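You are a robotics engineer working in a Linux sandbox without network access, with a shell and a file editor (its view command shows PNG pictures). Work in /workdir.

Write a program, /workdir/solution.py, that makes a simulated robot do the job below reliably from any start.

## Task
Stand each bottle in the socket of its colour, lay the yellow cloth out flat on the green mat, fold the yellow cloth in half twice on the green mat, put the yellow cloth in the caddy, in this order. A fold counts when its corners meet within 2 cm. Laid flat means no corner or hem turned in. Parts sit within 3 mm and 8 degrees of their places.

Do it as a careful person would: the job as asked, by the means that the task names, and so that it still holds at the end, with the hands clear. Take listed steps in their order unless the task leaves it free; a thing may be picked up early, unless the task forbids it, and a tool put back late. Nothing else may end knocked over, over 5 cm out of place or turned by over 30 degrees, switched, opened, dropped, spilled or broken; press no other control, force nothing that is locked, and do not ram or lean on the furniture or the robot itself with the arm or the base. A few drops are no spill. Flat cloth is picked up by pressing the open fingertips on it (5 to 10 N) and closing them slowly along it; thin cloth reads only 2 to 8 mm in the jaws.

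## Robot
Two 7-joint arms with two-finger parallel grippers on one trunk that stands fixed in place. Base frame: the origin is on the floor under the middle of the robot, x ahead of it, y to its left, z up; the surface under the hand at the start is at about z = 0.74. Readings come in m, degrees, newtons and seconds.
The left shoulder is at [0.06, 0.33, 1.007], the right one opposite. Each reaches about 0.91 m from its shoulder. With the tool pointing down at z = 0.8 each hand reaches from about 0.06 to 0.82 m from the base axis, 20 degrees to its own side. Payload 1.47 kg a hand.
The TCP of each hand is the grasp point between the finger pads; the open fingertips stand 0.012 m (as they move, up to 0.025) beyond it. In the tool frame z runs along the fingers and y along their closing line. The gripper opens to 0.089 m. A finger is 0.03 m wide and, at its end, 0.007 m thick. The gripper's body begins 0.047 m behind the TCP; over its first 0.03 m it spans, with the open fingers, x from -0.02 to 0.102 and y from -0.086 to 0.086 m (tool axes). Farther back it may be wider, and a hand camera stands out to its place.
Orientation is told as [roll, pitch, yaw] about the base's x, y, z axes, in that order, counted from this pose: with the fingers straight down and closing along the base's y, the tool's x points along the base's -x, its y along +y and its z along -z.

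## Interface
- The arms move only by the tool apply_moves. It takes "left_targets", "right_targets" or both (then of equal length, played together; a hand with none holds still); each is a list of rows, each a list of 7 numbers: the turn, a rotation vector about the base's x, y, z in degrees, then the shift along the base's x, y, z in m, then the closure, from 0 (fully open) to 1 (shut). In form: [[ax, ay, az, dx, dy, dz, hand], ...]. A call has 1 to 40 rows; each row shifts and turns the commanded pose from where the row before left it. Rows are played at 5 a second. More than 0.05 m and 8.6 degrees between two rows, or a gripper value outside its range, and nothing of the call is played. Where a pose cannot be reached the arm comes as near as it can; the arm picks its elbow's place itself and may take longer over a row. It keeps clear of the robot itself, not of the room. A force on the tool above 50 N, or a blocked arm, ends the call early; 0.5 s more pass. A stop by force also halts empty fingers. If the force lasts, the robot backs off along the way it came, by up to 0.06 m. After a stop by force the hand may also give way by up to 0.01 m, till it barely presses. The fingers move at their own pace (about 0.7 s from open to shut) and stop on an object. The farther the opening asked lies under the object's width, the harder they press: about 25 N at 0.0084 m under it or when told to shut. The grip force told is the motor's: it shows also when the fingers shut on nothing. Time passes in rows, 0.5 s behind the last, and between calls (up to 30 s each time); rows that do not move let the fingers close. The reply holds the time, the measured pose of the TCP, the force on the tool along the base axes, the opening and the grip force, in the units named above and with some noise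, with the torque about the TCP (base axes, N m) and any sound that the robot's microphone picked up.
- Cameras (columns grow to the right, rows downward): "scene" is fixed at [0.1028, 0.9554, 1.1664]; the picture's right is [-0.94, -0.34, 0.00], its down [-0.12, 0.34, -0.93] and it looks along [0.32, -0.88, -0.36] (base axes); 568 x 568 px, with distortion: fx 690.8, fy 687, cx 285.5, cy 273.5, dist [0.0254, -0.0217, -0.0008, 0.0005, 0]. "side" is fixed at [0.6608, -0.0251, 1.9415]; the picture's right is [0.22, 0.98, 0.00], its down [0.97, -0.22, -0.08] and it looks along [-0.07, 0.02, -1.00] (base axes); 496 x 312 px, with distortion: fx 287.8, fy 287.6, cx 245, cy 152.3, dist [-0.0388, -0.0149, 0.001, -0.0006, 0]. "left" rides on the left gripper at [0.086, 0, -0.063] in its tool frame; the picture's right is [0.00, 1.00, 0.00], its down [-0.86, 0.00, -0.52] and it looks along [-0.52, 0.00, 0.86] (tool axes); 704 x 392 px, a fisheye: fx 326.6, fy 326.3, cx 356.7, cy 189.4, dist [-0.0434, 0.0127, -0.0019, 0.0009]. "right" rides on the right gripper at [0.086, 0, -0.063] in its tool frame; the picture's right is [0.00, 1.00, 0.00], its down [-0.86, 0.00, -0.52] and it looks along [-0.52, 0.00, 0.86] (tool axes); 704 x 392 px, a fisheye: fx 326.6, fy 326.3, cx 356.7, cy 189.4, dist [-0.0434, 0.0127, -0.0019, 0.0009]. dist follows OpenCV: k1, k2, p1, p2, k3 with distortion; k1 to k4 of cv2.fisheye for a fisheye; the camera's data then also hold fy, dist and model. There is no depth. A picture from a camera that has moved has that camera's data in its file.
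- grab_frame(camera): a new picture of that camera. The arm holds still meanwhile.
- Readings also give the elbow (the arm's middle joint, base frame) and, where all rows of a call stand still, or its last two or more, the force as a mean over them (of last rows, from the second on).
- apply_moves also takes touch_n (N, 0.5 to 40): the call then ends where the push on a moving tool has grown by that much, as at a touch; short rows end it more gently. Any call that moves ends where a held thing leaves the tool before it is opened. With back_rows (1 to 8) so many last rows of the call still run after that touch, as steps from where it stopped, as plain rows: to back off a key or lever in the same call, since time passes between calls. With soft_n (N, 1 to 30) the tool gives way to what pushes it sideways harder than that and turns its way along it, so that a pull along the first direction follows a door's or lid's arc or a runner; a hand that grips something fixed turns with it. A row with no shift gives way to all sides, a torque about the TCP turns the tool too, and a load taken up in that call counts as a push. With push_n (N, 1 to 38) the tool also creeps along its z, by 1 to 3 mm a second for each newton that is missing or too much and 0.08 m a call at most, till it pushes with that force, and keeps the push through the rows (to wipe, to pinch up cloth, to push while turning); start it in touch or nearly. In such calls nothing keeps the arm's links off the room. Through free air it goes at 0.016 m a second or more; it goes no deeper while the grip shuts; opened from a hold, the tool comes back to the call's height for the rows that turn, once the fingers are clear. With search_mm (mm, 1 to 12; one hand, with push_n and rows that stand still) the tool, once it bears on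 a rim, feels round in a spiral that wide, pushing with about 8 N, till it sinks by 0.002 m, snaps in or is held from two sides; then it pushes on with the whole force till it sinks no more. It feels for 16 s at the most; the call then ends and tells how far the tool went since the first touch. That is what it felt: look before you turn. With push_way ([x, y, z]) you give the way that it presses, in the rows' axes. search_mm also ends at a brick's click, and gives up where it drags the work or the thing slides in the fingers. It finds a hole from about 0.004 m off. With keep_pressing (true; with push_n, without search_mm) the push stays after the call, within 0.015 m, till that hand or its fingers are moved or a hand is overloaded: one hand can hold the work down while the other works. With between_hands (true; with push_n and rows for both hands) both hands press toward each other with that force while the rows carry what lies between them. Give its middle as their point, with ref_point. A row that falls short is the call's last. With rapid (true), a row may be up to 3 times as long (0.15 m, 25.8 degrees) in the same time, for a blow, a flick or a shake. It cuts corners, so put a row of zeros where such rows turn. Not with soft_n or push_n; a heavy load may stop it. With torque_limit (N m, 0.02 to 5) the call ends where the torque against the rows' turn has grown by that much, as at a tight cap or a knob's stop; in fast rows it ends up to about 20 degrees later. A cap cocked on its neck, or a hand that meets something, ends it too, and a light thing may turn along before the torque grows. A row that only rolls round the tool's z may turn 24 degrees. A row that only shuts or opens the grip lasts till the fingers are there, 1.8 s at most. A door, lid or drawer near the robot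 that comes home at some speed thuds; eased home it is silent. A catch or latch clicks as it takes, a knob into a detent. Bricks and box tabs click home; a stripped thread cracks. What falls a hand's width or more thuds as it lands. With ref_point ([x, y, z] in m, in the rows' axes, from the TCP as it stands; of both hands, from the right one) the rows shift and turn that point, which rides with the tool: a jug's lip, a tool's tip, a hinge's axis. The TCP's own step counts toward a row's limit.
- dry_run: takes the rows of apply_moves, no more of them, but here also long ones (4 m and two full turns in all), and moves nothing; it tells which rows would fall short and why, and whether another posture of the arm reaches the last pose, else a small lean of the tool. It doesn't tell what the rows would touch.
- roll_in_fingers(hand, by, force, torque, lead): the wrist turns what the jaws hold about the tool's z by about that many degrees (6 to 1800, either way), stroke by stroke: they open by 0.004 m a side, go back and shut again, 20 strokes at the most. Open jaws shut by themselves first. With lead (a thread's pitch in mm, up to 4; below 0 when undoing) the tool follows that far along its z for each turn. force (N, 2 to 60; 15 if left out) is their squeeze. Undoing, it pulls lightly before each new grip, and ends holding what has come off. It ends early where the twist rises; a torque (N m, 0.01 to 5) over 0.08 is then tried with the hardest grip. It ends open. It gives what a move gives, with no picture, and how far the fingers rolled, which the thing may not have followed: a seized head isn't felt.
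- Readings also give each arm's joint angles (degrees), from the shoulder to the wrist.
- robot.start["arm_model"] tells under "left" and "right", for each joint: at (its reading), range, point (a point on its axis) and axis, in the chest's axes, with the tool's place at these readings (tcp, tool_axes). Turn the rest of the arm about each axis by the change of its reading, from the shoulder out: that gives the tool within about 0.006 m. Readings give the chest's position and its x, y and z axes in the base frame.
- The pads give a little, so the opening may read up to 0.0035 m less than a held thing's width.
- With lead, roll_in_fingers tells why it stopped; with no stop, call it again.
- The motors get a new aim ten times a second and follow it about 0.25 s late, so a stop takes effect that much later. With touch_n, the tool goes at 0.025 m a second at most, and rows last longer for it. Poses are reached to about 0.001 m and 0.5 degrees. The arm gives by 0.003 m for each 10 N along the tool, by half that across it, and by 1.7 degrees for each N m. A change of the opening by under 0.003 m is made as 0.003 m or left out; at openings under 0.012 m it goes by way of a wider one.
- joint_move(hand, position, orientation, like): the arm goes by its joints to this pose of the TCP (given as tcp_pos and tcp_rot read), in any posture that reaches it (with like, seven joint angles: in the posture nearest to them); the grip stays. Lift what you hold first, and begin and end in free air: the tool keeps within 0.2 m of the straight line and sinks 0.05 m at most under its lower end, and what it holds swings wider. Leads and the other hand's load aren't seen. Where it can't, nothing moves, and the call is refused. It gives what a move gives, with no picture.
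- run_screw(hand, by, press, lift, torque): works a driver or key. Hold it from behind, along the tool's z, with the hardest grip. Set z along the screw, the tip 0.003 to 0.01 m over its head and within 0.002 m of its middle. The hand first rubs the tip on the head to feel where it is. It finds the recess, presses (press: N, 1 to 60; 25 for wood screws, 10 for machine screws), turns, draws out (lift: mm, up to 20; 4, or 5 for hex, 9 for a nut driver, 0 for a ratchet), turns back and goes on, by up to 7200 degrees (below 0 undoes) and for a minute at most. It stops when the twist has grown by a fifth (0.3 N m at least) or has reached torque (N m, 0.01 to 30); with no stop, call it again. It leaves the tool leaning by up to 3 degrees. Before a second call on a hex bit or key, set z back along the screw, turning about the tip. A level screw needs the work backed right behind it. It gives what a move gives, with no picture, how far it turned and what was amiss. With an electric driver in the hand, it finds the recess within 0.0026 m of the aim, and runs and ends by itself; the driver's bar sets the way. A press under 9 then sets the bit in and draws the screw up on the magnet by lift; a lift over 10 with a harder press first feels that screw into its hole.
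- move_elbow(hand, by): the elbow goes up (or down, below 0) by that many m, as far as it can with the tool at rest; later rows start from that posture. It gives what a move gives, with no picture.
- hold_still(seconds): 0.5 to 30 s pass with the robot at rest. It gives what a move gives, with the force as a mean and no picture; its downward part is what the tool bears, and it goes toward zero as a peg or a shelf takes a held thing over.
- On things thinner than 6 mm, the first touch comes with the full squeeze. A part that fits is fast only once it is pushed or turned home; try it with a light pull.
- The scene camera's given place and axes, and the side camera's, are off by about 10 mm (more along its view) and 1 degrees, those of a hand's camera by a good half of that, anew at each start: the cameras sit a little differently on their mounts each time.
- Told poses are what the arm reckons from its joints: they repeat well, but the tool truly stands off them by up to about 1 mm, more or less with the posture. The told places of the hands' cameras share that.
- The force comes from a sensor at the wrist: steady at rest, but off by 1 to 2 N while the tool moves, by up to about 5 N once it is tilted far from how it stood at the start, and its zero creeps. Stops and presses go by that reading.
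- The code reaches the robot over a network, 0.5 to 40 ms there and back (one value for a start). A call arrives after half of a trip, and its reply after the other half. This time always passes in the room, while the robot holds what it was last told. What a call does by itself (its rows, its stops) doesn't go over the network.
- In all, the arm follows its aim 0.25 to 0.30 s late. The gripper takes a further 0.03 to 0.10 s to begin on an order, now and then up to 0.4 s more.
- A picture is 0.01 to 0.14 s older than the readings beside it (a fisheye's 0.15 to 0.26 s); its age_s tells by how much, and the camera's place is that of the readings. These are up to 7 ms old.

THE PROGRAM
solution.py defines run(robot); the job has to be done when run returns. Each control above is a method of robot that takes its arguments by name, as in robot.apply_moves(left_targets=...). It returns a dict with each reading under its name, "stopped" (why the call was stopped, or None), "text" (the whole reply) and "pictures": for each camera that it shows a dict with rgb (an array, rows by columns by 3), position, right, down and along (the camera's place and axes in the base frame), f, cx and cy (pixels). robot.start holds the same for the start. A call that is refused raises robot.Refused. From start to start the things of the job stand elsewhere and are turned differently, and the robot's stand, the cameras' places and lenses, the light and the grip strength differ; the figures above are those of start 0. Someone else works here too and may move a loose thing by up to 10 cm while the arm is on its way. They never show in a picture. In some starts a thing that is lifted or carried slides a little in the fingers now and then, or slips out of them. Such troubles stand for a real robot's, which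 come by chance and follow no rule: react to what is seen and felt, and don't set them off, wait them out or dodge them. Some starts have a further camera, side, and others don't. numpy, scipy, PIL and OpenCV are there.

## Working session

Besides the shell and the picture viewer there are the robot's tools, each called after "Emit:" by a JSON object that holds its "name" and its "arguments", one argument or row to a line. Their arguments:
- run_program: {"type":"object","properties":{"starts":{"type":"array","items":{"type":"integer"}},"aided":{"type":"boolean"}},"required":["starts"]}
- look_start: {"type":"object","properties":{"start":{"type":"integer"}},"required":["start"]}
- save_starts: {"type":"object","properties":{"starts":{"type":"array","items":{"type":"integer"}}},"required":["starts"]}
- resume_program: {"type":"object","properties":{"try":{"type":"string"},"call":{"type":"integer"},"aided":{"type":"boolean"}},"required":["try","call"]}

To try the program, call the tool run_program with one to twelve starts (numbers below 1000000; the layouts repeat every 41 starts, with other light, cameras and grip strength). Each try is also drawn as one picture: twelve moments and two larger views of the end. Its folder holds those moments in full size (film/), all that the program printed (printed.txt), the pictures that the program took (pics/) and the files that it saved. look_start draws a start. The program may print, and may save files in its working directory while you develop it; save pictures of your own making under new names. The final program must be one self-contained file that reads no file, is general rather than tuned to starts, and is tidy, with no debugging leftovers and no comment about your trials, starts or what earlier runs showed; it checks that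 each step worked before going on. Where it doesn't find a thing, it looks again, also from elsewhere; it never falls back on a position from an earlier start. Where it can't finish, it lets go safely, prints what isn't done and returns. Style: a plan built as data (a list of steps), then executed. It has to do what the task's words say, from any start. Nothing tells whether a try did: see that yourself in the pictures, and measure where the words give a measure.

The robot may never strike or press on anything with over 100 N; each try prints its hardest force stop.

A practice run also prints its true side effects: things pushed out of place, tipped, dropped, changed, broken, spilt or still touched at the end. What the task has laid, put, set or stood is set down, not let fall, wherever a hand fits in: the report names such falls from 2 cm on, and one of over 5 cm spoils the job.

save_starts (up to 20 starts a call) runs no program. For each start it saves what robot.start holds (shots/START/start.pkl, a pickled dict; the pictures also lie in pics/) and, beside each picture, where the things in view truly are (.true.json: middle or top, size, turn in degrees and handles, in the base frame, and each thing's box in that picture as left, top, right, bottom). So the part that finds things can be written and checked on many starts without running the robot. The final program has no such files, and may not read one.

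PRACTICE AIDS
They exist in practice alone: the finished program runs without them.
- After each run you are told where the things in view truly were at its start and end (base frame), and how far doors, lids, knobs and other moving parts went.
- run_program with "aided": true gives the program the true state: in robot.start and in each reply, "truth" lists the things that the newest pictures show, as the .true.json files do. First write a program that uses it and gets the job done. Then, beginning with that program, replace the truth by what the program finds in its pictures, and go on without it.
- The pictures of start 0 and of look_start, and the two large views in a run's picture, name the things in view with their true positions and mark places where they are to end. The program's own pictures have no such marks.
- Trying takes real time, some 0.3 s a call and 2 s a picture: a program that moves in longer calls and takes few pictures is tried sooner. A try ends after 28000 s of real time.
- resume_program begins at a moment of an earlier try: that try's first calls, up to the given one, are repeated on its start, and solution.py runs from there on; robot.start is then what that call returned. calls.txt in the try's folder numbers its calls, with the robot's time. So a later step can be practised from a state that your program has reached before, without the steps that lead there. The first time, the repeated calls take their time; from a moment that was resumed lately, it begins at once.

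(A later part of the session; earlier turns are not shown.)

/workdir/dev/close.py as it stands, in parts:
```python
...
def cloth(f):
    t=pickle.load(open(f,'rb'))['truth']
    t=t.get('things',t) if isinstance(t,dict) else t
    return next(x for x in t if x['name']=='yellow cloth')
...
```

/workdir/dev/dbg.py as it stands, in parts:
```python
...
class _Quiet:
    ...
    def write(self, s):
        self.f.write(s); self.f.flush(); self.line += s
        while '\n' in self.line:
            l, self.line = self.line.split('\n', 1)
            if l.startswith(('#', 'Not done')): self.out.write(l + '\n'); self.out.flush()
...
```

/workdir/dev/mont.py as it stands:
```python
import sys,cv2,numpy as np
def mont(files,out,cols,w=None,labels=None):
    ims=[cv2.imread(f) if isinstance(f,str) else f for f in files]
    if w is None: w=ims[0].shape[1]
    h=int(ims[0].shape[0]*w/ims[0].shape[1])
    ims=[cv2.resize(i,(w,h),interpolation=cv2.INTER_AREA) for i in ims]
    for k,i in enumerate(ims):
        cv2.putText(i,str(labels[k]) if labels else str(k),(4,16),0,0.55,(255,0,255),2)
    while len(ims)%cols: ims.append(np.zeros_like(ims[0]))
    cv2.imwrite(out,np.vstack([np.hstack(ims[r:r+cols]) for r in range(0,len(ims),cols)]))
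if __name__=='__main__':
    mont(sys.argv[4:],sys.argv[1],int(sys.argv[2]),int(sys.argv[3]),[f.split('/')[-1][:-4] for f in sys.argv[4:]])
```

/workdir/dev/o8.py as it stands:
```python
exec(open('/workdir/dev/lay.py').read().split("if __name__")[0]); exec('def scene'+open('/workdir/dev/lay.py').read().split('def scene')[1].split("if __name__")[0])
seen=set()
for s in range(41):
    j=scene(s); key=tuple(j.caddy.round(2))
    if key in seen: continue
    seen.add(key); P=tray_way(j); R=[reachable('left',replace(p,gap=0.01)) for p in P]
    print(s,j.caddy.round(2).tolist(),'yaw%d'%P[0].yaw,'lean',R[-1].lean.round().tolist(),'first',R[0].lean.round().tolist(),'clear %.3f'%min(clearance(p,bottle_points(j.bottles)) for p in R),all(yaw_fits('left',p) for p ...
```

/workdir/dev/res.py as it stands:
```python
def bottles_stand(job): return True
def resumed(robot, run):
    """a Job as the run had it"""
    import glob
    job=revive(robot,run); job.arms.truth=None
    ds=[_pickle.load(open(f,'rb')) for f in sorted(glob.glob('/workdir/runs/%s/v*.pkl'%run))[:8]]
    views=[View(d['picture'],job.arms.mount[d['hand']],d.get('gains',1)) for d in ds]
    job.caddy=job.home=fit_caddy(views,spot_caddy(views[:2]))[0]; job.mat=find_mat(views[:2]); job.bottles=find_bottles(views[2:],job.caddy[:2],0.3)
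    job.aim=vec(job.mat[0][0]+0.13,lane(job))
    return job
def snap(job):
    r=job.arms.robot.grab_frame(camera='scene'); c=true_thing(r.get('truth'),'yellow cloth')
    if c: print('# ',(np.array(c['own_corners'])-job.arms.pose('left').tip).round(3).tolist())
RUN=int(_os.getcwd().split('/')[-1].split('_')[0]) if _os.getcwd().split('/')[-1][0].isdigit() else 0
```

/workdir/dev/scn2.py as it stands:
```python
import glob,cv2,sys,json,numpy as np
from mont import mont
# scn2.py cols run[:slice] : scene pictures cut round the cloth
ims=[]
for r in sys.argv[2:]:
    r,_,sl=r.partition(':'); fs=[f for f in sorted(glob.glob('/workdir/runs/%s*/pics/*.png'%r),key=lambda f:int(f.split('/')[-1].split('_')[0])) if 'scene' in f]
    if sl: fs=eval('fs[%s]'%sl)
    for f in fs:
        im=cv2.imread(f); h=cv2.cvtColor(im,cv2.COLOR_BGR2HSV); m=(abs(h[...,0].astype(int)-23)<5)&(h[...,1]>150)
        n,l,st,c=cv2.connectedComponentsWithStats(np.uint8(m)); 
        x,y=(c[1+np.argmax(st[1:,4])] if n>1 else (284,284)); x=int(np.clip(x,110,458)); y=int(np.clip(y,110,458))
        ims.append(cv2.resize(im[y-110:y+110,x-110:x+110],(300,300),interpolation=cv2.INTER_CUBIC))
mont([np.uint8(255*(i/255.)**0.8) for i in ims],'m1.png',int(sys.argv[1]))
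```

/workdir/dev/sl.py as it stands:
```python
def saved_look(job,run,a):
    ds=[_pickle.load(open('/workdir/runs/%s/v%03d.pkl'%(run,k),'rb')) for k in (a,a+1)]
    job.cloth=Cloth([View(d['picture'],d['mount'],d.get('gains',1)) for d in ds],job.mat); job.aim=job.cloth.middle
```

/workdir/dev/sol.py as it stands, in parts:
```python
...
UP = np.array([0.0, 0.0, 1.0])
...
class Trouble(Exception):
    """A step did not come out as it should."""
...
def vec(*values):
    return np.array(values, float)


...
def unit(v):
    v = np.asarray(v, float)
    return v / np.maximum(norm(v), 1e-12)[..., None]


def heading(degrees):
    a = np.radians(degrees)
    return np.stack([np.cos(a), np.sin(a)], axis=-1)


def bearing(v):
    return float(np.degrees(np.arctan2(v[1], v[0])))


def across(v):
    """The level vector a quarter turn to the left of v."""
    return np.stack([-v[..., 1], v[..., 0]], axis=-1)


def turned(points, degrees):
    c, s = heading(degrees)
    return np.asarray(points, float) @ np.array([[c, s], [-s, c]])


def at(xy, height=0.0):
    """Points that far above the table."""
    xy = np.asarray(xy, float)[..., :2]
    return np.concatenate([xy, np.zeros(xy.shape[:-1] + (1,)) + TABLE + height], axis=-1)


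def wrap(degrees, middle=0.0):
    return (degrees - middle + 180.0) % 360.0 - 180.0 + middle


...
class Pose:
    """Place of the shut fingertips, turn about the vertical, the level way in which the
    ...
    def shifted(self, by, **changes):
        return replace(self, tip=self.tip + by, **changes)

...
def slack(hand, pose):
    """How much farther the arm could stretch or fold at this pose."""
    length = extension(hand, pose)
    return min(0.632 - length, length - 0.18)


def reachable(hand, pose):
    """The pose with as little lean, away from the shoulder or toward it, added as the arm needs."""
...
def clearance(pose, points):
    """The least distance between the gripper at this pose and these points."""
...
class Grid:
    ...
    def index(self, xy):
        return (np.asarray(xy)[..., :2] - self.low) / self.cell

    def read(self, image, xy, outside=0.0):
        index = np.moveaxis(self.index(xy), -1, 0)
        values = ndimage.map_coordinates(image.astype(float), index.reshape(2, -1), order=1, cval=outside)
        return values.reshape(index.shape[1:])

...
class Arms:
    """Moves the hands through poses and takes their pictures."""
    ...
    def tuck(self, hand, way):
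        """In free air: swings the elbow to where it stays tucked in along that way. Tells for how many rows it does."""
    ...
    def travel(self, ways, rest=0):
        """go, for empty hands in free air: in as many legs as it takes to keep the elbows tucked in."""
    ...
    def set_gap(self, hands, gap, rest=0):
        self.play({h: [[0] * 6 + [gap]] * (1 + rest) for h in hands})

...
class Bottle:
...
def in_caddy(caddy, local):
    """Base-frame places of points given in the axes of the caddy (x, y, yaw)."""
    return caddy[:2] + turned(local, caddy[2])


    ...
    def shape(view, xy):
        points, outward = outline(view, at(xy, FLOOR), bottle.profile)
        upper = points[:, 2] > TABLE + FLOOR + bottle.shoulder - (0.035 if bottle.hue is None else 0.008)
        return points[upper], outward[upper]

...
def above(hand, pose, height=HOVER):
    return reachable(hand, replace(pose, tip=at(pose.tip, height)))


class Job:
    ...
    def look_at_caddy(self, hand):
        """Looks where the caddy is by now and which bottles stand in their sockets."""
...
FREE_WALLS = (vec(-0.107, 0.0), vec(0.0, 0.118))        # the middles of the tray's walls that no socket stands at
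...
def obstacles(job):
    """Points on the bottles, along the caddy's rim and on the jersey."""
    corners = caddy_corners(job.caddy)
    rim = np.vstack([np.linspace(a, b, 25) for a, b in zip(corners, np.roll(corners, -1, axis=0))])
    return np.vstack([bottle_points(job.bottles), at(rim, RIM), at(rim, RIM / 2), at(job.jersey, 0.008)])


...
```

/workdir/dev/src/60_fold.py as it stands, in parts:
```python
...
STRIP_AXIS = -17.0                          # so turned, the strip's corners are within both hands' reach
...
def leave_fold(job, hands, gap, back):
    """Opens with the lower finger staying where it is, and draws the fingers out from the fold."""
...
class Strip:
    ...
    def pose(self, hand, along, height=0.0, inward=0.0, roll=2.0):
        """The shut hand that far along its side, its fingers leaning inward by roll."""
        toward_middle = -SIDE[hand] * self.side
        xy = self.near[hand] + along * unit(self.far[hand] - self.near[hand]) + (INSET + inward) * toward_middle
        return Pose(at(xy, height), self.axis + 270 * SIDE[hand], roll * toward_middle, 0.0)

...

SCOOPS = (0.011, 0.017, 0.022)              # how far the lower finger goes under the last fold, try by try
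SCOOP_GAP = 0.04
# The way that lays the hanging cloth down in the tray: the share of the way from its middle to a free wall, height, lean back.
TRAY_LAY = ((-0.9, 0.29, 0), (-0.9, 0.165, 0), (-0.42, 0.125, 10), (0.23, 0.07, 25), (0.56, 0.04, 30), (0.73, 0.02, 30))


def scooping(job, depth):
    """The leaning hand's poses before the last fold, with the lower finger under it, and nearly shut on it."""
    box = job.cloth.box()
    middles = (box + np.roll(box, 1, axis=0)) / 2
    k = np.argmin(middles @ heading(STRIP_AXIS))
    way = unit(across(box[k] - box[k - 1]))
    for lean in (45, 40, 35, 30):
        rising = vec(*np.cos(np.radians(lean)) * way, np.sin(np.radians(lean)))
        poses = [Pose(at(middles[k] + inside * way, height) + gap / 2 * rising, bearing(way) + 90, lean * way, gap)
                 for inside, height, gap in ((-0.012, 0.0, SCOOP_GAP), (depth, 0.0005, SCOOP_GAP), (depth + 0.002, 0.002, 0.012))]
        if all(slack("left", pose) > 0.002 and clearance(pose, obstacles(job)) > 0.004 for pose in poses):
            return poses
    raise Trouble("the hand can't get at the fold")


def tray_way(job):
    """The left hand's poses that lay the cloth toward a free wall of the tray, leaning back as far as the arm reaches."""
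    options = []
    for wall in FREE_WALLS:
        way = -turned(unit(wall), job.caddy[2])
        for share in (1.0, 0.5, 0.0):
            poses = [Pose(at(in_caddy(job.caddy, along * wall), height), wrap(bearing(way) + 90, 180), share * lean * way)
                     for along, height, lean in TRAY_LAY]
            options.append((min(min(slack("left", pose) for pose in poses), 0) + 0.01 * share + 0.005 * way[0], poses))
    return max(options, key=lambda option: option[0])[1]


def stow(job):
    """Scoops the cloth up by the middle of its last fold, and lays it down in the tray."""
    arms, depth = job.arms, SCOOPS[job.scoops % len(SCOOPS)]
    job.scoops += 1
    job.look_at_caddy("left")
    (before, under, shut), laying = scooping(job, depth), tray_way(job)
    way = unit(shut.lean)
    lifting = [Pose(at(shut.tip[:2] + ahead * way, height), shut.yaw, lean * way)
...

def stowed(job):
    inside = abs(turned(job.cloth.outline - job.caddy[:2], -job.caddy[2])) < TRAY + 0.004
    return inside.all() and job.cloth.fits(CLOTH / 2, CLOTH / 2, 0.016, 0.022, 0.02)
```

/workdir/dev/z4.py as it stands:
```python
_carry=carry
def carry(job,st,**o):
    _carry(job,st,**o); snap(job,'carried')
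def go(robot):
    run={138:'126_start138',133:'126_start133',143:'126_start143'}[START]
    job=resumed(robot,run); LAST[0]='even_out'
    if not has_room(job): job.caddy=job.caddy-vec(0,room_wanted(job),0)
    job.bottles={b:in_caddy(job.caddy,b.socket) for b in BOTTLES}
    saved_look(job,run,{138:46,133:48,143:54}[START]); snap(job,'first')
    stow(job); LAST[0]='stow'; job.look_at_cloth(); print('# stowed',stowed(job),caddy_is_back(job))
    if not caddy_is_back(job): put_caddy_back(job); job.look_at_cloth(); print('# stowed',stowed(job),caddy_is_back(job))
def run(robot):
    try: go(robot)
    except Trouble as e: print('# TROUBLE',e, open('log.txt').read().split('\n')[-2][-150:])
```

View /workdir/dev/m1.png

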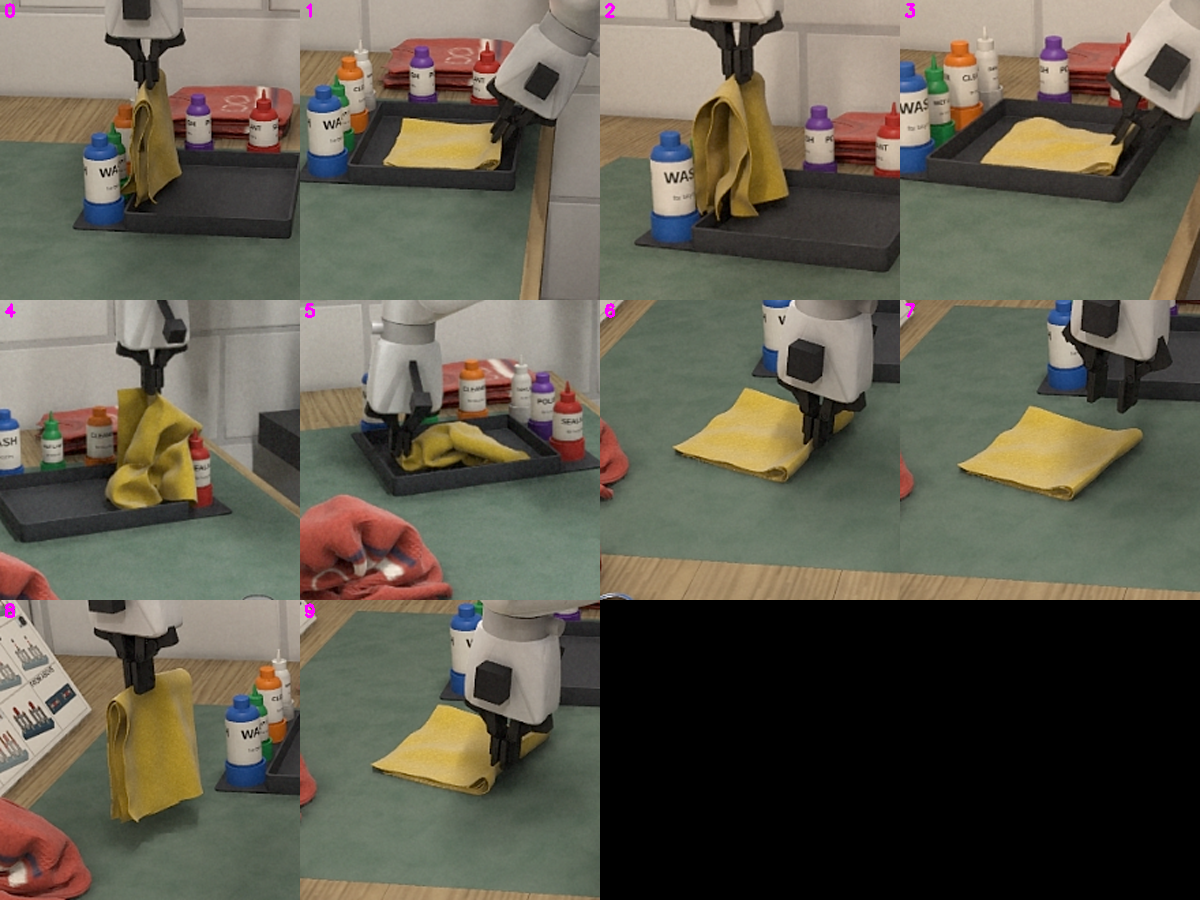

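```bash
cd /workdir/dev; python3 - <<'EOF'
s=open('src/60_fold.py').read()
i=s.index('SCOOPS = '); j=s.index('def stowed')
s=s[:i]+'''SCOOPS = (0.011, 0.017, 0.022)              # how far the lower finger goes under the last fold, try by try
SCOOP_GAP = 0.04
OFF_MIDDLE = 0.04                           # held that far toward its open side, the folded cloth hangs flat
# The way that draws the hanging cloth over a wall into the tray: how far past the wall, height, lean back.
TRAY_SWEEP = ((-0.06, 0.29, 0), (-0.06, 0.155, 0), (0.0, 0.145, 10), (0.06, 0.125, 25), (0.11, 0.08, 25), (0.148, 0.04, 12), (0.172, 0.012, 0))


def scooping(job, depth):
    """The leaning hand's poses before the last fold, with the lower finger under it, and nearly shut on it."""
    box = job.cloth.box()
    middles = (box + np.roll(box, 1, axis=0)) / 2
    k = np.argmin(middles @ heading(STRIP_AXIS))
    way = unit(across(box[k] - box[k - 1]))
    edge = middles[k] + OFF_MIDDLE * across(way)
    for lean in (45, 40, 35, 30):
        rising = vec(*np.cos(np.radians(lean)) * way, np.sin(np.radians(lean)))
        poses = [Pose(at(edge + inside * way, height) + gap / 2 * rising, bearing(way) + 90, lean * way, gap)
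                 for inside, height, gap in ((-0.012, 0.0, SCOOP_GAP), (depth, 0.0005, SCOOP_GAP), (depth, 0.0005, 0.016))]
        if all(slack("left", pose) > 0.002 and clearance(pose, obstacles(job)) > 0.004 for pose in poses):
            return poses
    raise Trouble("the hand can't get at the fold")


def tray_way(job):
    """The left hand's poses over the free wall of the tray that it reaches best."""
    def over(wall):
        back = turned(unit(wall), job.caddy[2])
        edge = in_caddy(job.caddy, wall) + OFF_MIDDLE * across(back)
        return [Pose(at(edge - past * back, height), wrap(bearing(back) + 90, 180), lean * back) for past, height, lean in TRAY_SWEEP]

    return max(map(over, FREE_WALLS), key=lambda poses: min(*(slack("left", pose) for pose in poses), 0) + 0.1 * poses[0].tip[1])


def stow(job):
    """Scoops the cloth up by its last fold, and draws it over the tray's wall so that the layers are wiped together."""
    arms, depth = job.arms, SCOOPS[job.scoops % len(SCOOPS)]
    job.scoops += 1
    job.look_at_caddy("left")
    (before, under, shut), sweep = scooping(job, depth), tray_way(job)
    way = unit(shut.lean)
    lifting = [Pose(at(shut.tip[:2] + ahead * way, height), shut.yaw, lean * way)
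               for ahead, height, lean in ((0.04, 0.06, 20), (0.10, 0.15, 5), (0.11, 0.19, 0), (0.11, 0.29, 0))]
    arms.travel({"left": above("left", before)})
    arms.tuck("left", [before, under, *(reachable("left", pose) for pose in lifting + sweep)])
    arms.go({"left": [before.shifted(0.03 * UP), before.shifted(0.01 * UP)]})
    arms.go({"left": before}, step=0.003, touch_n=2)
    raised = (arms.pose("left").tip[2] - before.tip[2]) * UP
    arms.go({"left": [under.shifted(raised), shut.shifted(raised)]}, step=0.005)
    arms.set_gap(["left"], 0.0)
    if arms.gap("left") < 0.003:
        leave_fold(job, ["left"], 0.03, 0.03)
        raise Trouble("the fingers did not get all layers")
    job.aim = job.caddy[:2]
    carry(job, [{"left": pose} for pose in lifting + sweep[:2]], step=0.02, rest=4)
    carry(job, [{"left": pose} for pose in sweep[2:]], step=0.015)
    arms.set_gap(["left"], 0.024, rest=2)
    arms.go({"left": above("left", arms.pose("left"))}, step=0.015)


'''+s[j:]
open('src/60_fold.py','w').write(s)
EOF
sed -i "s/gap=0.01))/gap=0.024))/" o8.py; ./mk.sh dev/rep.py dev/res.py dev/snap.py dev/sl.py dev/z4.py; python3 o8.py | cut -c1-100 | awk 'NR<3||/ (1[0-9][0-9]|2[0-9][0-9]|94)\.[0-9]*\]/||/-0.14/'
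```

```text
0 [0.45, -0.05, 5.79] yaw185 lean [0.0, 0.0] first [0.0, 0.0] clear 0.020 True
1 [0.42, -0.04, 0.83] yaw180 lean [0.0, 0.0] first [0.0, 0.0] clear 0.020 True
8 [0.64, -0.1, 180.83] yaw90 lean [0.0, 0.0] first [36.0, -19.0] clear 0.004 True
11 [0.41, -0.14, 352.57] yaw172 lean [0.0, 0.0] first [0.0, 0.0] clear 0.020 True
12 [0.41, -0.1, 94.14] yaw274 lean [0.0, -0.0] first [0.0, -0.0] clear 0.020 True
17 [0.46, -0.12, 182.49] yaw92 lean [0.0, 0.0] first [10.0, -7.0] clear 0.003 True
19 [0.38, -0.14, 0.83] yaw180 lean [0.0, 0.0] first [0.0, 0.0] clear 0.020 True
20 [0.62, -0.03, 274.14] yaw184 lean [0.0, 0.0] first [0.0, 0.0] clear 0.003 True
22 [0.49, -0.02, 272.49] yaw182 lean [0.0, 0.0] first [0.0, 0.0] clear 0.003 True
23 [0.48, -0.11, 175.86] yaw85 lean [0.0, -0.0] first [14.0, -10.0] clear 0.005 True
27 [0.46, -0.11, 182.49] yaw92 lean [0.0, 0.0] first [8.0, -6.0] clear 0.003 True
33 [0.52, -0.03, 275.79] yaw185 lean [0.0, 0.0] first [0.0, 0.0] clear 0.002 True
34 [0.48, -0.14, 0.83] yaw180 lean [0.0, 0.0] first [0.0, 0.0] clear 0.020 True
36 [0.46, -0.1, 179.17] yaw89 lean [0.0, -0.0] first [8.0, -6.0] clear 0.004 True
39 [0.64, -0.05, 261.63] yaw171 lean [0.0, 0.0] first [0.0, 0.0] clear 0.005 True
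```

Emit:
{"name": "resume_program", "arguments": {
  "try": "126_start133",
  "call": 306,
  "aided": true
}}

```text
start 133: the program ran to its end; ended at 656 s after 39 calls; force stops 0; side effects: none; picture: runs/134_start133/film.png
truly, at the start (base frame, m): bike wash bottle middle [0.399, -0.006, 0.803], turned -112.0 degrees; wet lube bottle middle [0.395, 0.072, 0.799], turned -100.0 degrees; chain cleaner bottle middle [0.408, 0.145, 0.798], turned -87.0 degrees; dry lube bottle middle [0.51, 0.142, 0.799], turned -73.0 degrees; frame polish bottle middle [0.5, 0.071, 0.794], turned -73.0 degrees; tyre sealant bottle middle [0.505, -0.009, 0.801], turned -73.0 degrees; yellow cloth middle [0.495, 0.326, 0.759], its own corners [[0.518, 0.193, 0.741], [0.522, 0.33, 0.741], [0.385, 0.42, 0.741], [0.606, 0.359, 0.741]], 32% lying open; green mat top [0.56, 0.125, 0.74], turned -90.0 degrees; caddy top [0.46, 0.067, 0.744], turned -93.0 degrees; care caddy middle [0.493, 0.031, 0.755], turned -93.0 degrees; folded red jersey middle [0.455, -0.375, 0.771], turned -89.0 degrees; folded red jersey middle [0.465, -0.37, 0.75], turned -91.0 degrees
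truly, at the end (base frame, m): bike wash bottle middle [0.604, 0.135, 0.803], turned -113.0 degrees; wet lube bottle middle [0.601, 0.059, 0.799], turned -101.0 degrees; chain cleaner bottle middle [0.596, -0.019, 0.798], turned -88.0 degrees; dry lube bottle middle [0.591, -0.103, 0.799], turned -84.0 degrees; frame polish bottle middle [0.496, -0.098, 0.794], turned -74.0 degrees; tyre sealant bottle middle [0.396, -0.092, 0.801], turned -74.0 degrees; yellow cloth middle [0.443, 0.078, 0.748], its own corners [[0.369, 0.151, 0.746], [0.363, 0.148, 0.747], [0.355, 0.143, 0.749], [0.371, 0.147, 0.745]], 27% lying open; green mat top [0.56, 0.125, 0.74], turned -90.0 degrees; caddy top [0.455, 0.059, 0.744], turned -93.0 degrees; care caddy middle [0.488, 0.023, 0.755], turned -93.0 degrees; folded red jersey middle [0.455, -0.375, 0.771], turned -89.0 degrees; folded red jersey middle [0.465, -0.37, 0.75], turned -91.0 degrees
#  first g12.9 111,-131,-319 116,-130,-318 119,-124,-316 108,-129,-320 D12
#  carried g4.6 -41,-11,-148 -44,-5,-145 -53,9,-137 -37,-34,-137 D45
#  carried g4.6 -47,140,-7 -53,137,-6 -61,131,-4 -45,137,-8 D17
# look 4 stow A0.28 box 153 162 165 179 f9 s3 |0.27 z 6 7 9 5 D17 2,4 -1,0 -7,-7 6,3 t633
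# stowed False False
# look 8 stow A0.29 box 158 163 170 177 f10 s7 |0.27 z 6 7 9 5 D17 3,5 -2,0 -8,-7 6,2 t656
# stowed False False
```

Emit:
{"name": "resume_program", "arguments": {
  "try": "126_start143",
  "call": 356,
  "aided": true
}}

```text
start 143: the program ran to its end; ended at 764 s after 27 calls; force stops 0; side effects: care cloth is still touched; picture: runs/135_start143/film.png
truly, at the start (base frame, m): bike wash bottle middle [0.538, 0.152, 0.803], turned 164.0 degrees; wet lube bottle middle [0.615, 0.165, 0.799], turned 177.0 degrees; chain cleaner bottle middle [0.69, 0.16, 0.798], turned -170.0 degrees; dry lube bottle middle [0.699, 0.059, 0.799], turned -156.0 degrees; frame polish bottle middle [0.626, 0.061, 0.794], turned -156.0 degrees; tyre sealant bottle middle [0.547, 0.047, 0.801], turned -156.0 degrees; yellow cloth middle [0.544, 0.33, 0.76], its own corners [[0.581, 0.218, 0.741], [0.575, 0.329, 0.741], [0.422, 0.417, 0.741], [0.648, 0.344, 0.741]], 31% lying open; green mat top [0.61, 0.125, 0.74], turned -90.0 degrees; caddy top [0.618, 0.1, 0.744], turned -176.0 degrees; folded red jersey middle [0.505, -0.374, 0.771], turned -89.0 degrees; folded red jersey middle [0.515, -0.37, 0.75], turned -91.0 degrees; new bearing middle [0.638, 0.613, 0.762], turned -90.0 degrees; care caddy middle [0.586, 0.063, 0.755], turned -176.0 degrees; red steerer sleeve middle [0.64, 0.83, 0.765], turned -90.0 degrees
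truly, at the end (base frame, m): bike wash bottle middle [0.71, -0.164, 0.803], turned 157.0 degrees; wet lube bottle middle [0.636, -0.17, 0.799], turned 177.0 degrees; chain cleaner bottle middle [0.556, -0.175, 0.798], turned -170.0 degrees; dry lube bottle middle [0.473, -0.18, 0.799], turned -156.0 degrees; frame polish bottle middle [0.466, -0.086, 0.794], turned -157.0 degrees; tyre sealant bottle middle [0.46, 0.014, 0.801], turned -156.0 degrees; yellow cloth middle [0.591, 0.015, 0.759], its own corners [[0.532, 0.144, 0.744], [0.531, 0.03, 0.755], [0.497, 0.016, 0.747], [0.587, 0.094, 0.761]], 31% lying open; green mat top [0.61, 0.125, 0.74], turned -90.0 degrees; caddy top [0.618, -0.026, 0.744], turned -176.0 degrees; care caddy middle [0.586, -0.063, 0.755], turned -176.0 degrees; folded red jersey middle [0.505, -0.374, 0.771], turned -89.0 degrees; folded red jersey middle [0.515, -0.37, 0.75], turned -91.0 degrees; red junior jersey middle [0.823, 0.35, 0.772], its own corners (two of the hem, then the upper outer ends) [[0.744, 0.345, 0.741], [0.816, 0.354, 0.741], [0.872, 0.251, 0.741], [0.768, 0.427, 0.741]], the middle of its top edge [0.907, 0.327, 0.745], 21% lying open; pedal leaflet middle [1.024, 0.015, 0.873], turned -90.0 degrees
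#  first g12.1 156,-141,-311 151,-135,-313 154,-133,-312 149,-143,-311 D11
#  carried g2.5 -50,17,-146 -32,6,-123 -73,-4,-119 12,-50,-155 D103
#  carried g2.5 -42,235,-1 -50,121,5 -85,109,-4 5,188,11 D133
# look 4 stow A0.31 box 139 180 188 224 f39 s5 |0.31 z 11 16 8 22 D133 -22,68 6,-41 -23,-65 38,38 t756
# stowed False False
# TROUBLE the hand met something at the caddy's wall    . n3 t764.4 r4 l[0.5715, 0.0789, 0.7684] y184 l[0.0, -0.0] F[0.4, -0.5, 0.8] g20.5 b[0.07 1.15] p[0.06 1.14] TOUCH
```

```bash
cd /workdir/dev; grep -E "g[0-9]" ../runs/135_start143/log.txt | sed -n '6,11p' | cut -c1-100; grep -E "g[0-9]" ../runs/134_start133/log.txt | sed -n '6,11p' | cut -c1-100; python3 - <<'EOF'
import cv2,glob,numpy as np
from mont import mont
ims=[]
for r in ('135_start143','134_start133','131_start138'):
    f=[f for f in sorted(glob.glob('/workdir/runs/%s/pics/*.png'%r),key=lambda f:int(f.split('/')[-1].split('_')[0])) if 'scene' in f][0]
    im=cv2.imread(f); h=cv2.cvtColor(im,cv2.COLOR_BGR2HSV); m=(abs(h[...,0].astype(int)-23)<5)&(h[...,1]>150)
    n,l,st,c=cv2.connectedComponentsWithStats(np.uint8(m)); x,y=c[1+np.argmax(st[1:,4])].astype(int)
    ims.append(cv2.resize(im[max(y-60,0):y+60,max(x-100,0):x+100],(600,360),interpolation=cv2.INTER_CUBIC))
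mont([np.uint8(255*(i/255.)**0.8) for i in ims],'m1.png',2)
EOF
```

```text
   . n4 t727.5 r1 l[0.591, 0.3192, 0.7638] y62 l[40.0, -21.0] F[0.2, -0.6, 0.8] g38.7 b[0.57 1.18] p
   . n4 t729.1 r1 l[0.5901, 0.3205, 0.7574] y62 l[40.0, -21.0] F[-0.1, -0.3, 1.1] g38.7 b[0.57 1.17]
   . n8 t731.2 r6 l[0.6031, 0.3124, 0.7501] y63 l[40.0, -21.0] F[0.7, -0.1, 1.1] g16.1 b[0.57 1.16] 
   . n1 t732.8 r5 l[0.6032, 0.313, 0.7491] y63 l[40.0, -21.0] F[0.5, -0.4, 0.7] g12.4 b[0.57 1.16] p
   . n47 t743.4 r42 l[0.5675, 0.1377, 0.8958] y184 l[0.0, 0.0] F[0.3, -0.2, 0.3] g2.5 b[0.29 1.29] p
#  carried g2.5 -50,17,-146 -32,6,-123 -73,-4,-119 12,-50,-155 D103
   . n4 t600.2 r1 l[0.5125, 0.3484, 0.7639] y67 l[41.0, -18.0] F[0.6, 0.1, -0.1] g39.9 b[0.45 1.27] 
   . n4 t601.6 r1 l[0.5124, 0.3481, 0.7578] y67 l[41.0, -17.0] F[0.1, -0.2, 0.3] g39.9 b[0.46 1.26] 
   . n8 t603.8 r5 l[0.5256, 0.3413, 0.75] y67 l[41.0, -18.0] F[0.4, -0.1, -0.3] g15.6 b[0.46 1.25] p
   . n1 t609.4 r31 l[0.5256, 0.3413, 0.75] y67 l[41.0, -18.0] F[0.6, -0.3, -0.3] g6.5 b[0.46 1.25] p
   . n45 t619.5 r46 l[0.4285, 0.1454, 0.8945] y178 l[0.0, 0.0] F[0.3, 0.1, -0.5] g4.6 b[0.18 1.28] p
#  carried g4.6 -41,-11,-148 -44,-5,-145 -53,9,-137 -37,-34,-137 D45
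```

View /workdir/dev/m1.png

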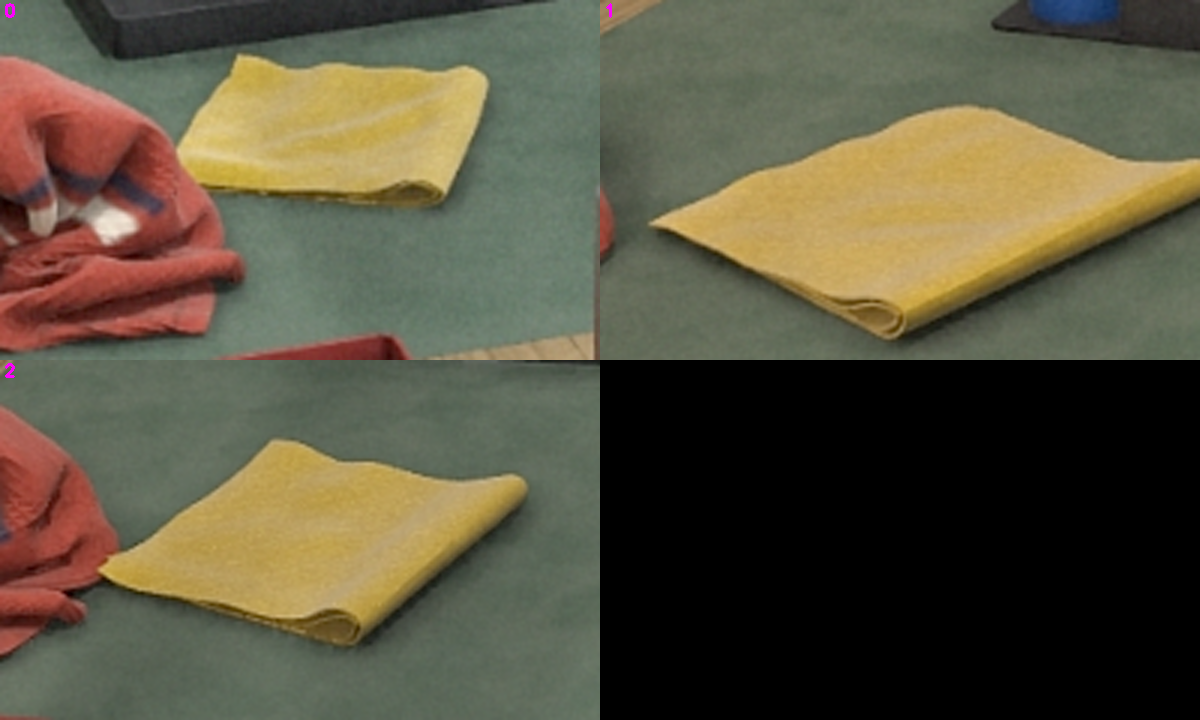

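```bash
cd /workdir/dev; python3 - <<'EOF'
s=open('src/60_fold.py').read()
s=s.replace('''    raised = (arms.pose("left").tip[2] - before.tip[2]) * UP
    arms.go({"left": [under.shifted(raised), shut.shifted(raised)]}, step=0.005)
    arms.set_gap(["left"], 0.0)
    if arms.gap("left") < 0.003:
''','''    raised = arms.pose("left").tip[2] - before.tip[2]
    for deeper in (0.0, 0.003, 0.006, 0.009):
        arms.go({"left": [pose.shifted(vec(*deeper * way, raised)) for pose in (under, shut)]}, step=0.005)
        arms.set_gap(["left"], 0.0)
        if arms.gap("left") < FOUR_LAYERS[1]:
            break
    if not FOUR_LAYERS[0] < arms.gap("left") < FOUR_LAYERS[1]:
''').replace('''SCOOP_GAP = 0.04
''','''SCOOP_GAP = 0.04
FOUR_LAYERS = (0.003, 0.008)                # what the jaws read on them; more, and the fold's bend props them open
''').replace("in_caddy(job.caddy, wall) + OFF_MIDDLE * across(back)","in_caddy(job.caddy, wall) + 0.75 * OFF_MIDDLE * across(back)")
open('src/60_fold.py','w').write(s)
EOF
cat >> z4.py <<'EOF'
_sg=Arms.set_gap
def _sgap(self,hands,gap,rest=0):
    t=self.reply['time_s']; _sg(self,hands,gap,rest)
    if gap==0: print('# shut %.1f in %.1fs'%(1000*self.gap(hands[0]),self.reply['time_s']-t))
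Arms.set_gap=_sgap
EOF
sed -i 's/^    if not caddy_is_back(job): put.*$//' z4.py; ./mk.sh dev/rep.py dev/res.py dev/snap.py dev/sl.py dev/z4.py
```

```text
(no output)
```

Emit:
{"name": "resume_program", "arguments": {
  "try": "126_start143",
  "call": 356,
  "aided": true
}}

```text
start 143: the program ran to its end; ended at 765 s after 25 calls; force stops 0; side effects: none; picture: runs/136_start143/film.png
truly, at the start (base frame, m): bike wash bottle middle [0.538, 0.152, 0.803], turned 164.0 degrees; wet lube bottle middle [0.615, 0.165, 0.799], turned 177.0 degrees; chain cleaner bottle middle [0.69, 0.16, 0.798], turned -170.0 degrees; dry lube bottle middle [0.699, 0.059, 0.799], turned -156.0 degrees; frame polish bottle middle [0.626, 0.061, 0.794], turned -156.0 degrees; tyre sealant bottle middle [0.547, 0.047, 0.801], turned -156.0 degrees; yellow cloth middle [0.544, 0.33, 0.76], its own corners [[0.581, 0.218, 0.741], [0.575, 0.329, 0.741], [0.422, 0.417, 0.741], [0.648, 0.344, 0.741]], 31% lying open; green mat top [0.61, 0.125, 0.74], turned -90.0 degrees; caddy top [0.618, 0.1, 0.744], turned -176.0 degrees; folded red jersey middle [0.505, -0.374, 0.771], turned -89.0 degrees; folded red jersey middle [0.515, -0.37, 0.75], turned -91.0 degrees; new bearing middle [0.638, 0.613, 0.762], turned -90.0 degrees; care caddy middle [0.586, 0.063, 0.755], turned -176.0 degrees; red steerer sleeve middle [0.64, 0.83, 0.765], turned -90.0 degrees
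truly, at the end (base frame, m): bike wash bottle middle [0.71, -0.164, 0.803], turned 157.0 degrees; wet lube bottle middle [0.636, -0.17, 0.799], turned 177.0 degrees; chain cleaner bottle middle [0.556, -0.175, 0.798], turned -170.0 degrees; dry lube bottle middle [0.473, -0.18, 0.799], turned -156.0 degrees; frame polish bottle middle [0.466, -0.086, 0.794], turned -157.0 degrees; tyre sealant bottle middle [0.46, 0.014, 0.801], turned -156.0 degrees; yellow cloth middle [0.603, -0.027, 0.756], its own corners [[0.531, 0.042, 0.752], [0.536, 0.028, 0.749], [0.524, 0.021, 0.747], [0.537, 0.042, 0.752]], 21% lying open; green mat top [0.61, 0.125, 0.74], turned -90.0 degrees; caddy top [0.618, -0.026, 0.744], turned -176.0 degrees; care caddy middle [0.586, -0.063, 0.755], turned -176.0 degrees; folded red jersey middle [0.505, -0.374, 0.771], turned -89.0 degrees; folded red jersey middle [0.515, -0.37, 0.75], turned -91.0 degrees; red junior jersey middle [0.823, 0.35, 0.772], its own corners (two of the hem, then the upper outer ends) [[0.744, 0.345, 0.741], [0.816, 0.354, 0.741], [0.872, 0.251, 0.741], [0.768, 0.427, 0.741]], the middle of its top edge [0.907, 0.327, 0.745], 21% lying open
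#  first g12.1 156,-141,-311 151,-135,-313 154,-133,-312 149,-143,-311 D11
# shut 12.7 in 1.6s
# shut 5.9 in 5.5s
#  carried g3.1 -53,-4,-146 -40,-30,-132 -62,8,-118 -48,7,-141 D46
#  carried g4.3 -61,134,-6 -57,121,-9 -68,111,-11 -54,132,-6 D25
# look 4 stow A0.21 box 80 172 175 176 f18 s42 |0.21 z 12 9 7 12 D25 -4,8 5,-4 -4,-14 2,10 t764
# stowed False False
```

Emit:
{"name": "resume_program", "arguments": {
  "try": "126_start138",
  "call": 325,
  "aided": true
}}

```text
start 138: the program ran to its end; ended at 662 s after 24 calls; force stops 0; side effects: none; picture: runs/137_start138/film.png
truly, at the start (base frame, m): bike wash bottle middle [0.368, -0.117, 0.803], turned -110.0 degrees; wet lube bottle middle [0.36, -0.039, 0.799], turned -97.0 degrees; chain cleaner bottle middle [0.37, 0.035, 0.798], turned -84.0 degrees; dry lube bottle middle [0.472, 0.037, 0.799], turned -70.0 degrees; frame polish bottle middle [0.465, -0.035, 0.794], turned -70.0 degrees; tyre sealant bottle middle [0.474, -0.115, 0.801], turned -70.0 degrees; yellow cloth middle [0.482, 0.352, 0.758], its own corners [[0.503, 0.206, 0.741], [0.501, 0.352, 0.741], [0.369, 0.461, 0.741], [0.581, 0.38, 0.741]], 30% lying open; green mat top [0.56, 0.125, 0.74], turned -90.0 degrees; caddy top [0.425, -0.041, 0.744], turned -90.0 degrees; care caddy middle [0.46, -0.075, 0.755], turned -90.0 degrees; folded red jersey middle [0.455, -0.375, 0.771], turned -89.0 degrees; folded red jersey middle [0.465, -0.371, 0.75], turned -91.0 degrees
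truly, at the end (base frame, m): bike wash bottle middle [0.57, 0.043, 0.803], turned -105.0 degrees; wet lube bottle middle [0.57, -0.034, 0.799], turned -97.0 degrees; chain cleaner bottle middle [0.569, -0.111, 0.798], turned -88.0 degrees; dry lube bottle middle [0.57, -0.196, 0.799], turned -71.0 degrees; frame polish bottle middle [0.475, -0.195, 0.794], turned -70.0 degrees; tyre sealant bottle middle [0.375, -0.194, 0.801], turned -70.0 degrees; yellow cloth middle [0.415, -0.027, 0.749], its own corners [[0.323, 0.026, 0.75], [0.332, 0.032, 0.745], [0.336, 0.041, 0.749], [0.34, 0.041, 0.752]], 27% lying open; green mat top [0.56, 0.125, 0.74], turned -90.0 degrees; caddy top [0.425, -0.041, 0.744], turned -90.0 degrees; folded red jersey middle [0.455, -0.375, 0.771], turned -89.0 degrees; care caddy middle [0.46, -0.075, 0.755], turned -90.0 degrees; folded red jersey middle [0.465, -0.371, 0.75], turned -91.0 degrees
#  first g14.8 118,-114,-310 111,-118,-319 111,-120,-315 119,-127,-311 D14
# shut 7.5 in 5.5s
#  carried g3.9 -56,-1,-131 -46,-37,-133 -47,-20,-144 -43,-15,-144 D37
#  carried g5.2 -72,120,-6 -63,127,-11 -59,136,-6 -55,136,-4 D23
# look 4 stow A0.27 box 149 158 168 170 f8 s1 |0.27 z 10 5 9 12 D23 -6,-12 0,-3 1,7 5,8 t662
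# stowed True True
```

```bash
cd /workdir/dev; python3 scn2.py 4 136_:1: 137_:1: 134_:1:; cp m1.png m2.png; python3 rect.py 0.14 4 136_:3,4 137_:3 134_:3; python3 -c "
import cv2,numpy as np
a=cv2.imread('m2.png'); b=cv2.imread('m1.png'); cv2.imwrite('m1.png',np.vstack([a,b[:,:a.shape[1]]]))"
```

```text
(no output)
```

View /workdir/dev/m1.png

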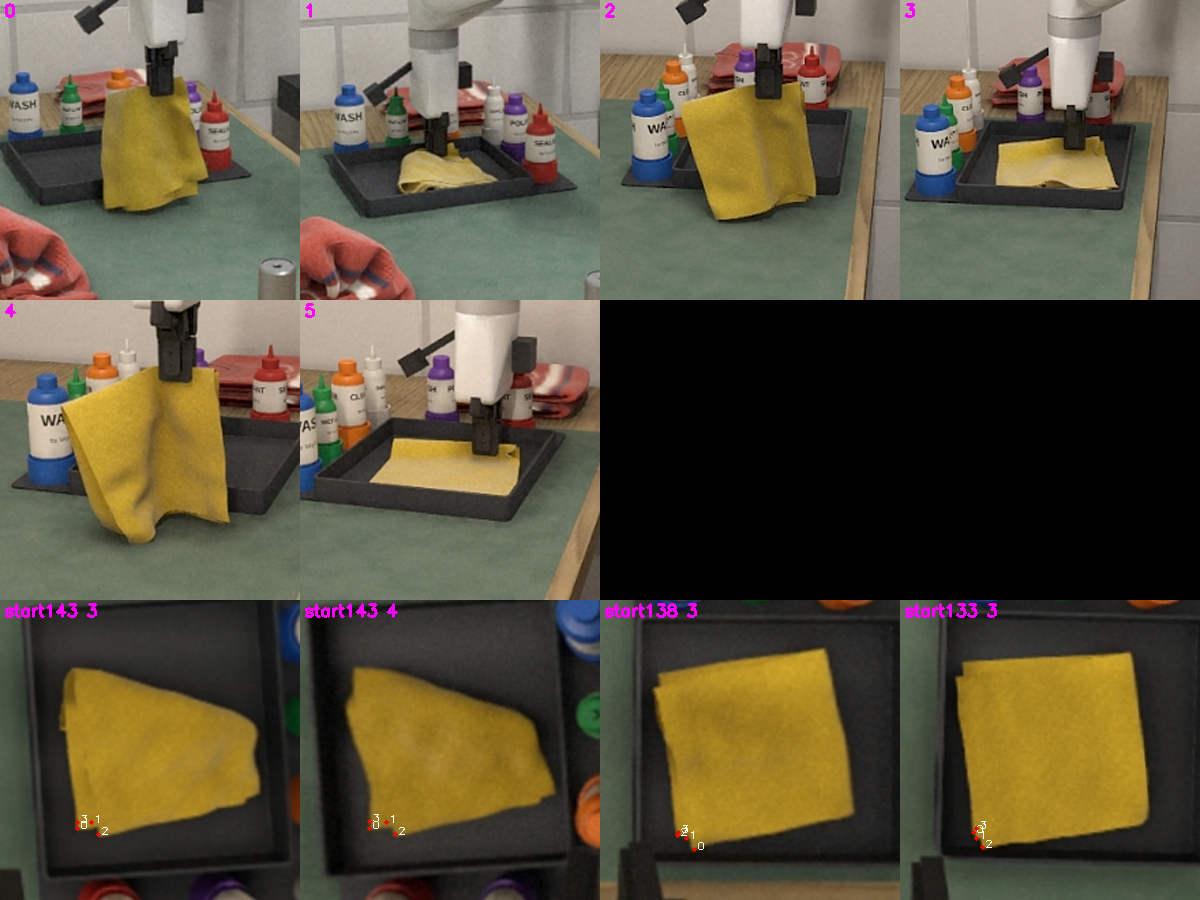

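```bash
cd /workdir/dev; sed -i 's/^SCOOPS = (0.011, 0.017, 0.022) /SCOOPS = (0.007, 0.011, 0.016) /; s/^OFF_MIDDLE = 0.04  /OFF_MIDDLE = 0.02  /; s/0.75 \* OFF_MIDDLE/OFF_MIDDLE/' src/60_fold.py; ./mk.sh dev/rep.py dev/res.py dev/snap.py dev/sl.py dev/z4.py
```

```text
(no output)
```

Emit:
{"name": "resume_program", "arguments": {
  "try": "126_start143",
  "call": 356,
  "aided": true
}}

```text
start 143: the program ran to its end; ended at 744 s after 20 calls; force stops 0; side effects: none; picture: runs/138_start143/film.png
truly, at the start (base frame, m): bike wash bottle middle [0.538, 0.152, 0.803], turned 164.0 degrees; wet lube bottle middle [0.615, 0.165, 0.799], turned 177.0 degrees; chain cleaner bottle middle [0.69, 0.16, 0.798], turned -170.0 degrees; dry lube bottle middle [0.699, 0.059, 0.799], turned -156.0 degrees; frame polish bottle middle [0.626, 0.061, 0.794], turned -156.0 degrees; tyre sealant bottle middle [0.547, 0.047, 0.801], turned -156.0 degrees; yellow cloth middle [0.544, 0.33, 0.76], its own corners [[0.581, 0.218, 0.741], [0.575, 0.329, 0.741], [0.422, 0.417, 0.741], [0.648, 0.344, 0.741]], 31% lying open; green mat top [0.61, 0.125, 0.74], turned -90.0 degrees; caddy top [0.618, 0.1, 0.744], turned -176.0 degrees; folded red jersey middle [0.505, -0.374, 0.771], turned -89.0 degrees; folded red jersey middle [0.515, -0.37, 0.75], turned -91.0 degrees; new bearing middle [0.638, 0.613, 0.762], turned -90.0 degrees; care caddy middle [0.586, 0.063, 0.755], turned -176.0 degrees; red steerer sleeve middle [0.64, 0.83, 0.765], turned -90.0 degrees
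truly, at the end (base frame, m): bike wash bottle middle [0.71, -0.164, 0.803], turned 157.0 degrees; wet lube bottle middle [0.636, -0.17, 0.799], turned 177.0 degrees; chain cleaner bottle middle [0.556, -0.175, 0.798], turned -170.0 degrees; dry lube bottle middle [0.473, -0.18, 0.799], turned -156.0 degrees; frame polish bottle middle [0.466, -0.086, 0.794], turned -157.0 degrees; tyre sealant bottle middle [0.46, 0.014, 0.801], turned -156.0 degrees; yellow cloth middle [0.643, 0.25, 0.744], its own corners [[0.748, 0.277, 0.749], [0.742, 0.283, 0.747], [0.742, 0.286, 0.747], [0.741, 0.275, 0.75]], 27% lying open; green mat top [0.61, 0.125, 0.74], turned -90.0 degrees; caddy top [0.618, -0.026, 0.744], turned -176.0 degrees; red junior jersey middle [0.823, 0.35, 0.772], its own corners (two of the hem, then the upper outer ends) [[0.744, 0.345, 0.741], [0.816, 0.354, 0.741], [0.872, 0.251, 0.741], [0.768, 0.427, 0.741]], the middle of its top edge [0.907, 0.327, 0.745], 21% lying open; new bearing middle [0.638, 0.613, 0.762], turned -90.0 degrees; scrap tin middle [0.725, 0.575, 0.754], turned -90.0 degrees; folded red jersey middle [0.505, -0.374, 0.771], turned -89.0 degrees; folded red jersey middle [0.515, -0.37, 0.75], turned -91.0 degrees; care caddy middle [0.586, -0.063, 0.755], turned -176.0 degrees; short black stem middle [0.83, 0.623, 0.778], turned 0.0 degrees
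#  first g12.1 156,-141,-311 151,-135,-313 154,-133,-312 149,-143,-311 D11
# shut 12.7 in 1.5s
# shut 12.7 in 1.6s
# shut 12.4 in 1.5s
# shut 12.4 in 1.6s
# TROUBLE the fingers did not get all layers    . n5 t744.4 r5 l[0.5804, 0.3022, 0.8386] y62 l[40.0, -21.0] F[-0.1, -0.3, 0.8] g30.4 b[0.5  1.25] p[0.49 1.26]
```

Emit:
{"name": "resume_program", "arguments": {
  "try": "126_start138",
  "call": 325,
  "aided": true
}}

```text
start 138: the program ran to its end; ended at 661 s after 24 calls; force stops 0; side effects: none; picture: runs/139_start138/film.png
truly, at the start (base frame, m): bike wash bottle middle [0.368, -0.117, 0.803], turned -110.0 degrees; wet lube bottle middle [0.36, -0.039, 0.799], turned -97.0 degrees; chain cleaner bottle middle [0.37, 0.035, 0.798], turned -84.0 degrees; dry lube bottle middle [0.472, 0.037, 0.799], turned -70.0 degrees; frame polish bottle middle [0.465, -0.035, 0.794], turned -70.0 degrees; tyre sealant bottle middle [0.474, -0.115, 0.801], turned -70.0 degrees; yellow cloth middle [0.482, 0.352, 0.758], its own corners [[0.503, 0.206, 0.741], [0.501, 0.352, 0.741], [0.369, 0.461, 0.741], [0.581, 0.38, 0.741]], 30% lying open; green mat top [0.56, 0.125, 0.74], turned -90.0 degrees; caddy top [0.425, -0.041, 0.744], turned -90.0 degrees; care caddy middle [0.46, -0.075, 0.755], turned -90.0 degrees; folded red jersey middle [0.455, -0.375, 0.771], turned -89.0 degrees; folded red jersey middle [0.465, -0.371, 0.75], turned -91.0 degrees
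truly, at the end (base frame, m): bike wash bottle middle [0.57, 0.043, 0.803], turned -105.0 degrees; wet lube bottle middle [0.57, -0.034, 0.799], turned -97.0 degrees; chain cleaner bottle middle [0.569, -0.111, 0.798], turned -88.0 degrees; dry lube bottle middle [0.57, -0.196, 0.799], turned -71.0 degrees; frame polish bottle middle [0.475, -0.195, 0.794], turned -70.0 degrees; tyre sealant bottle middle [0.375, -0.194, 0.801], turned -70.0 degrees; yellow cloth middle [0.416, -0.027, 0.748], its own corners [[0.33, 0.039, 0.752], [0.341, 0.042, 0.745], [0.342, 0.048, 0.75], [0.344, 0.049, 0.751]], 27% lying open; green mat top [0.56, 0.125, 0.74], turned -90.0 degrees; caddy top [0.425, -0.041, 0.744], turned -90.0 degrees; folded red jersey middle [0.455, -0.375, 0.771], turned -89.0 degrees; care caddy middle [0.46, -0.075, 0.755], turned -90.0 degrees; folded red jersey middle [0.465, -0.371, 0.75], turned -91.0 degrees
#  first g14.8 118,-114,-310 111,-118,-319 111,-120,-315 119,-127,-311 D14
# shut 5.7 in 5.5s
#  carried g3.9 -62,29,-140 -56,-21,-142 -59,6,-150 -52,9,-151 D50
#  carried g4.4 -74,134,-2 -64,136,-9 -63,142,-4 -60,143,-3 D16
# look 4 stow A0.28 box 151 160 165 172 f10 s1 |0.27 z 12 5 10 11 D17 -7,-8 2,-2 2,4 3,6 t661
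# stowed True True
```

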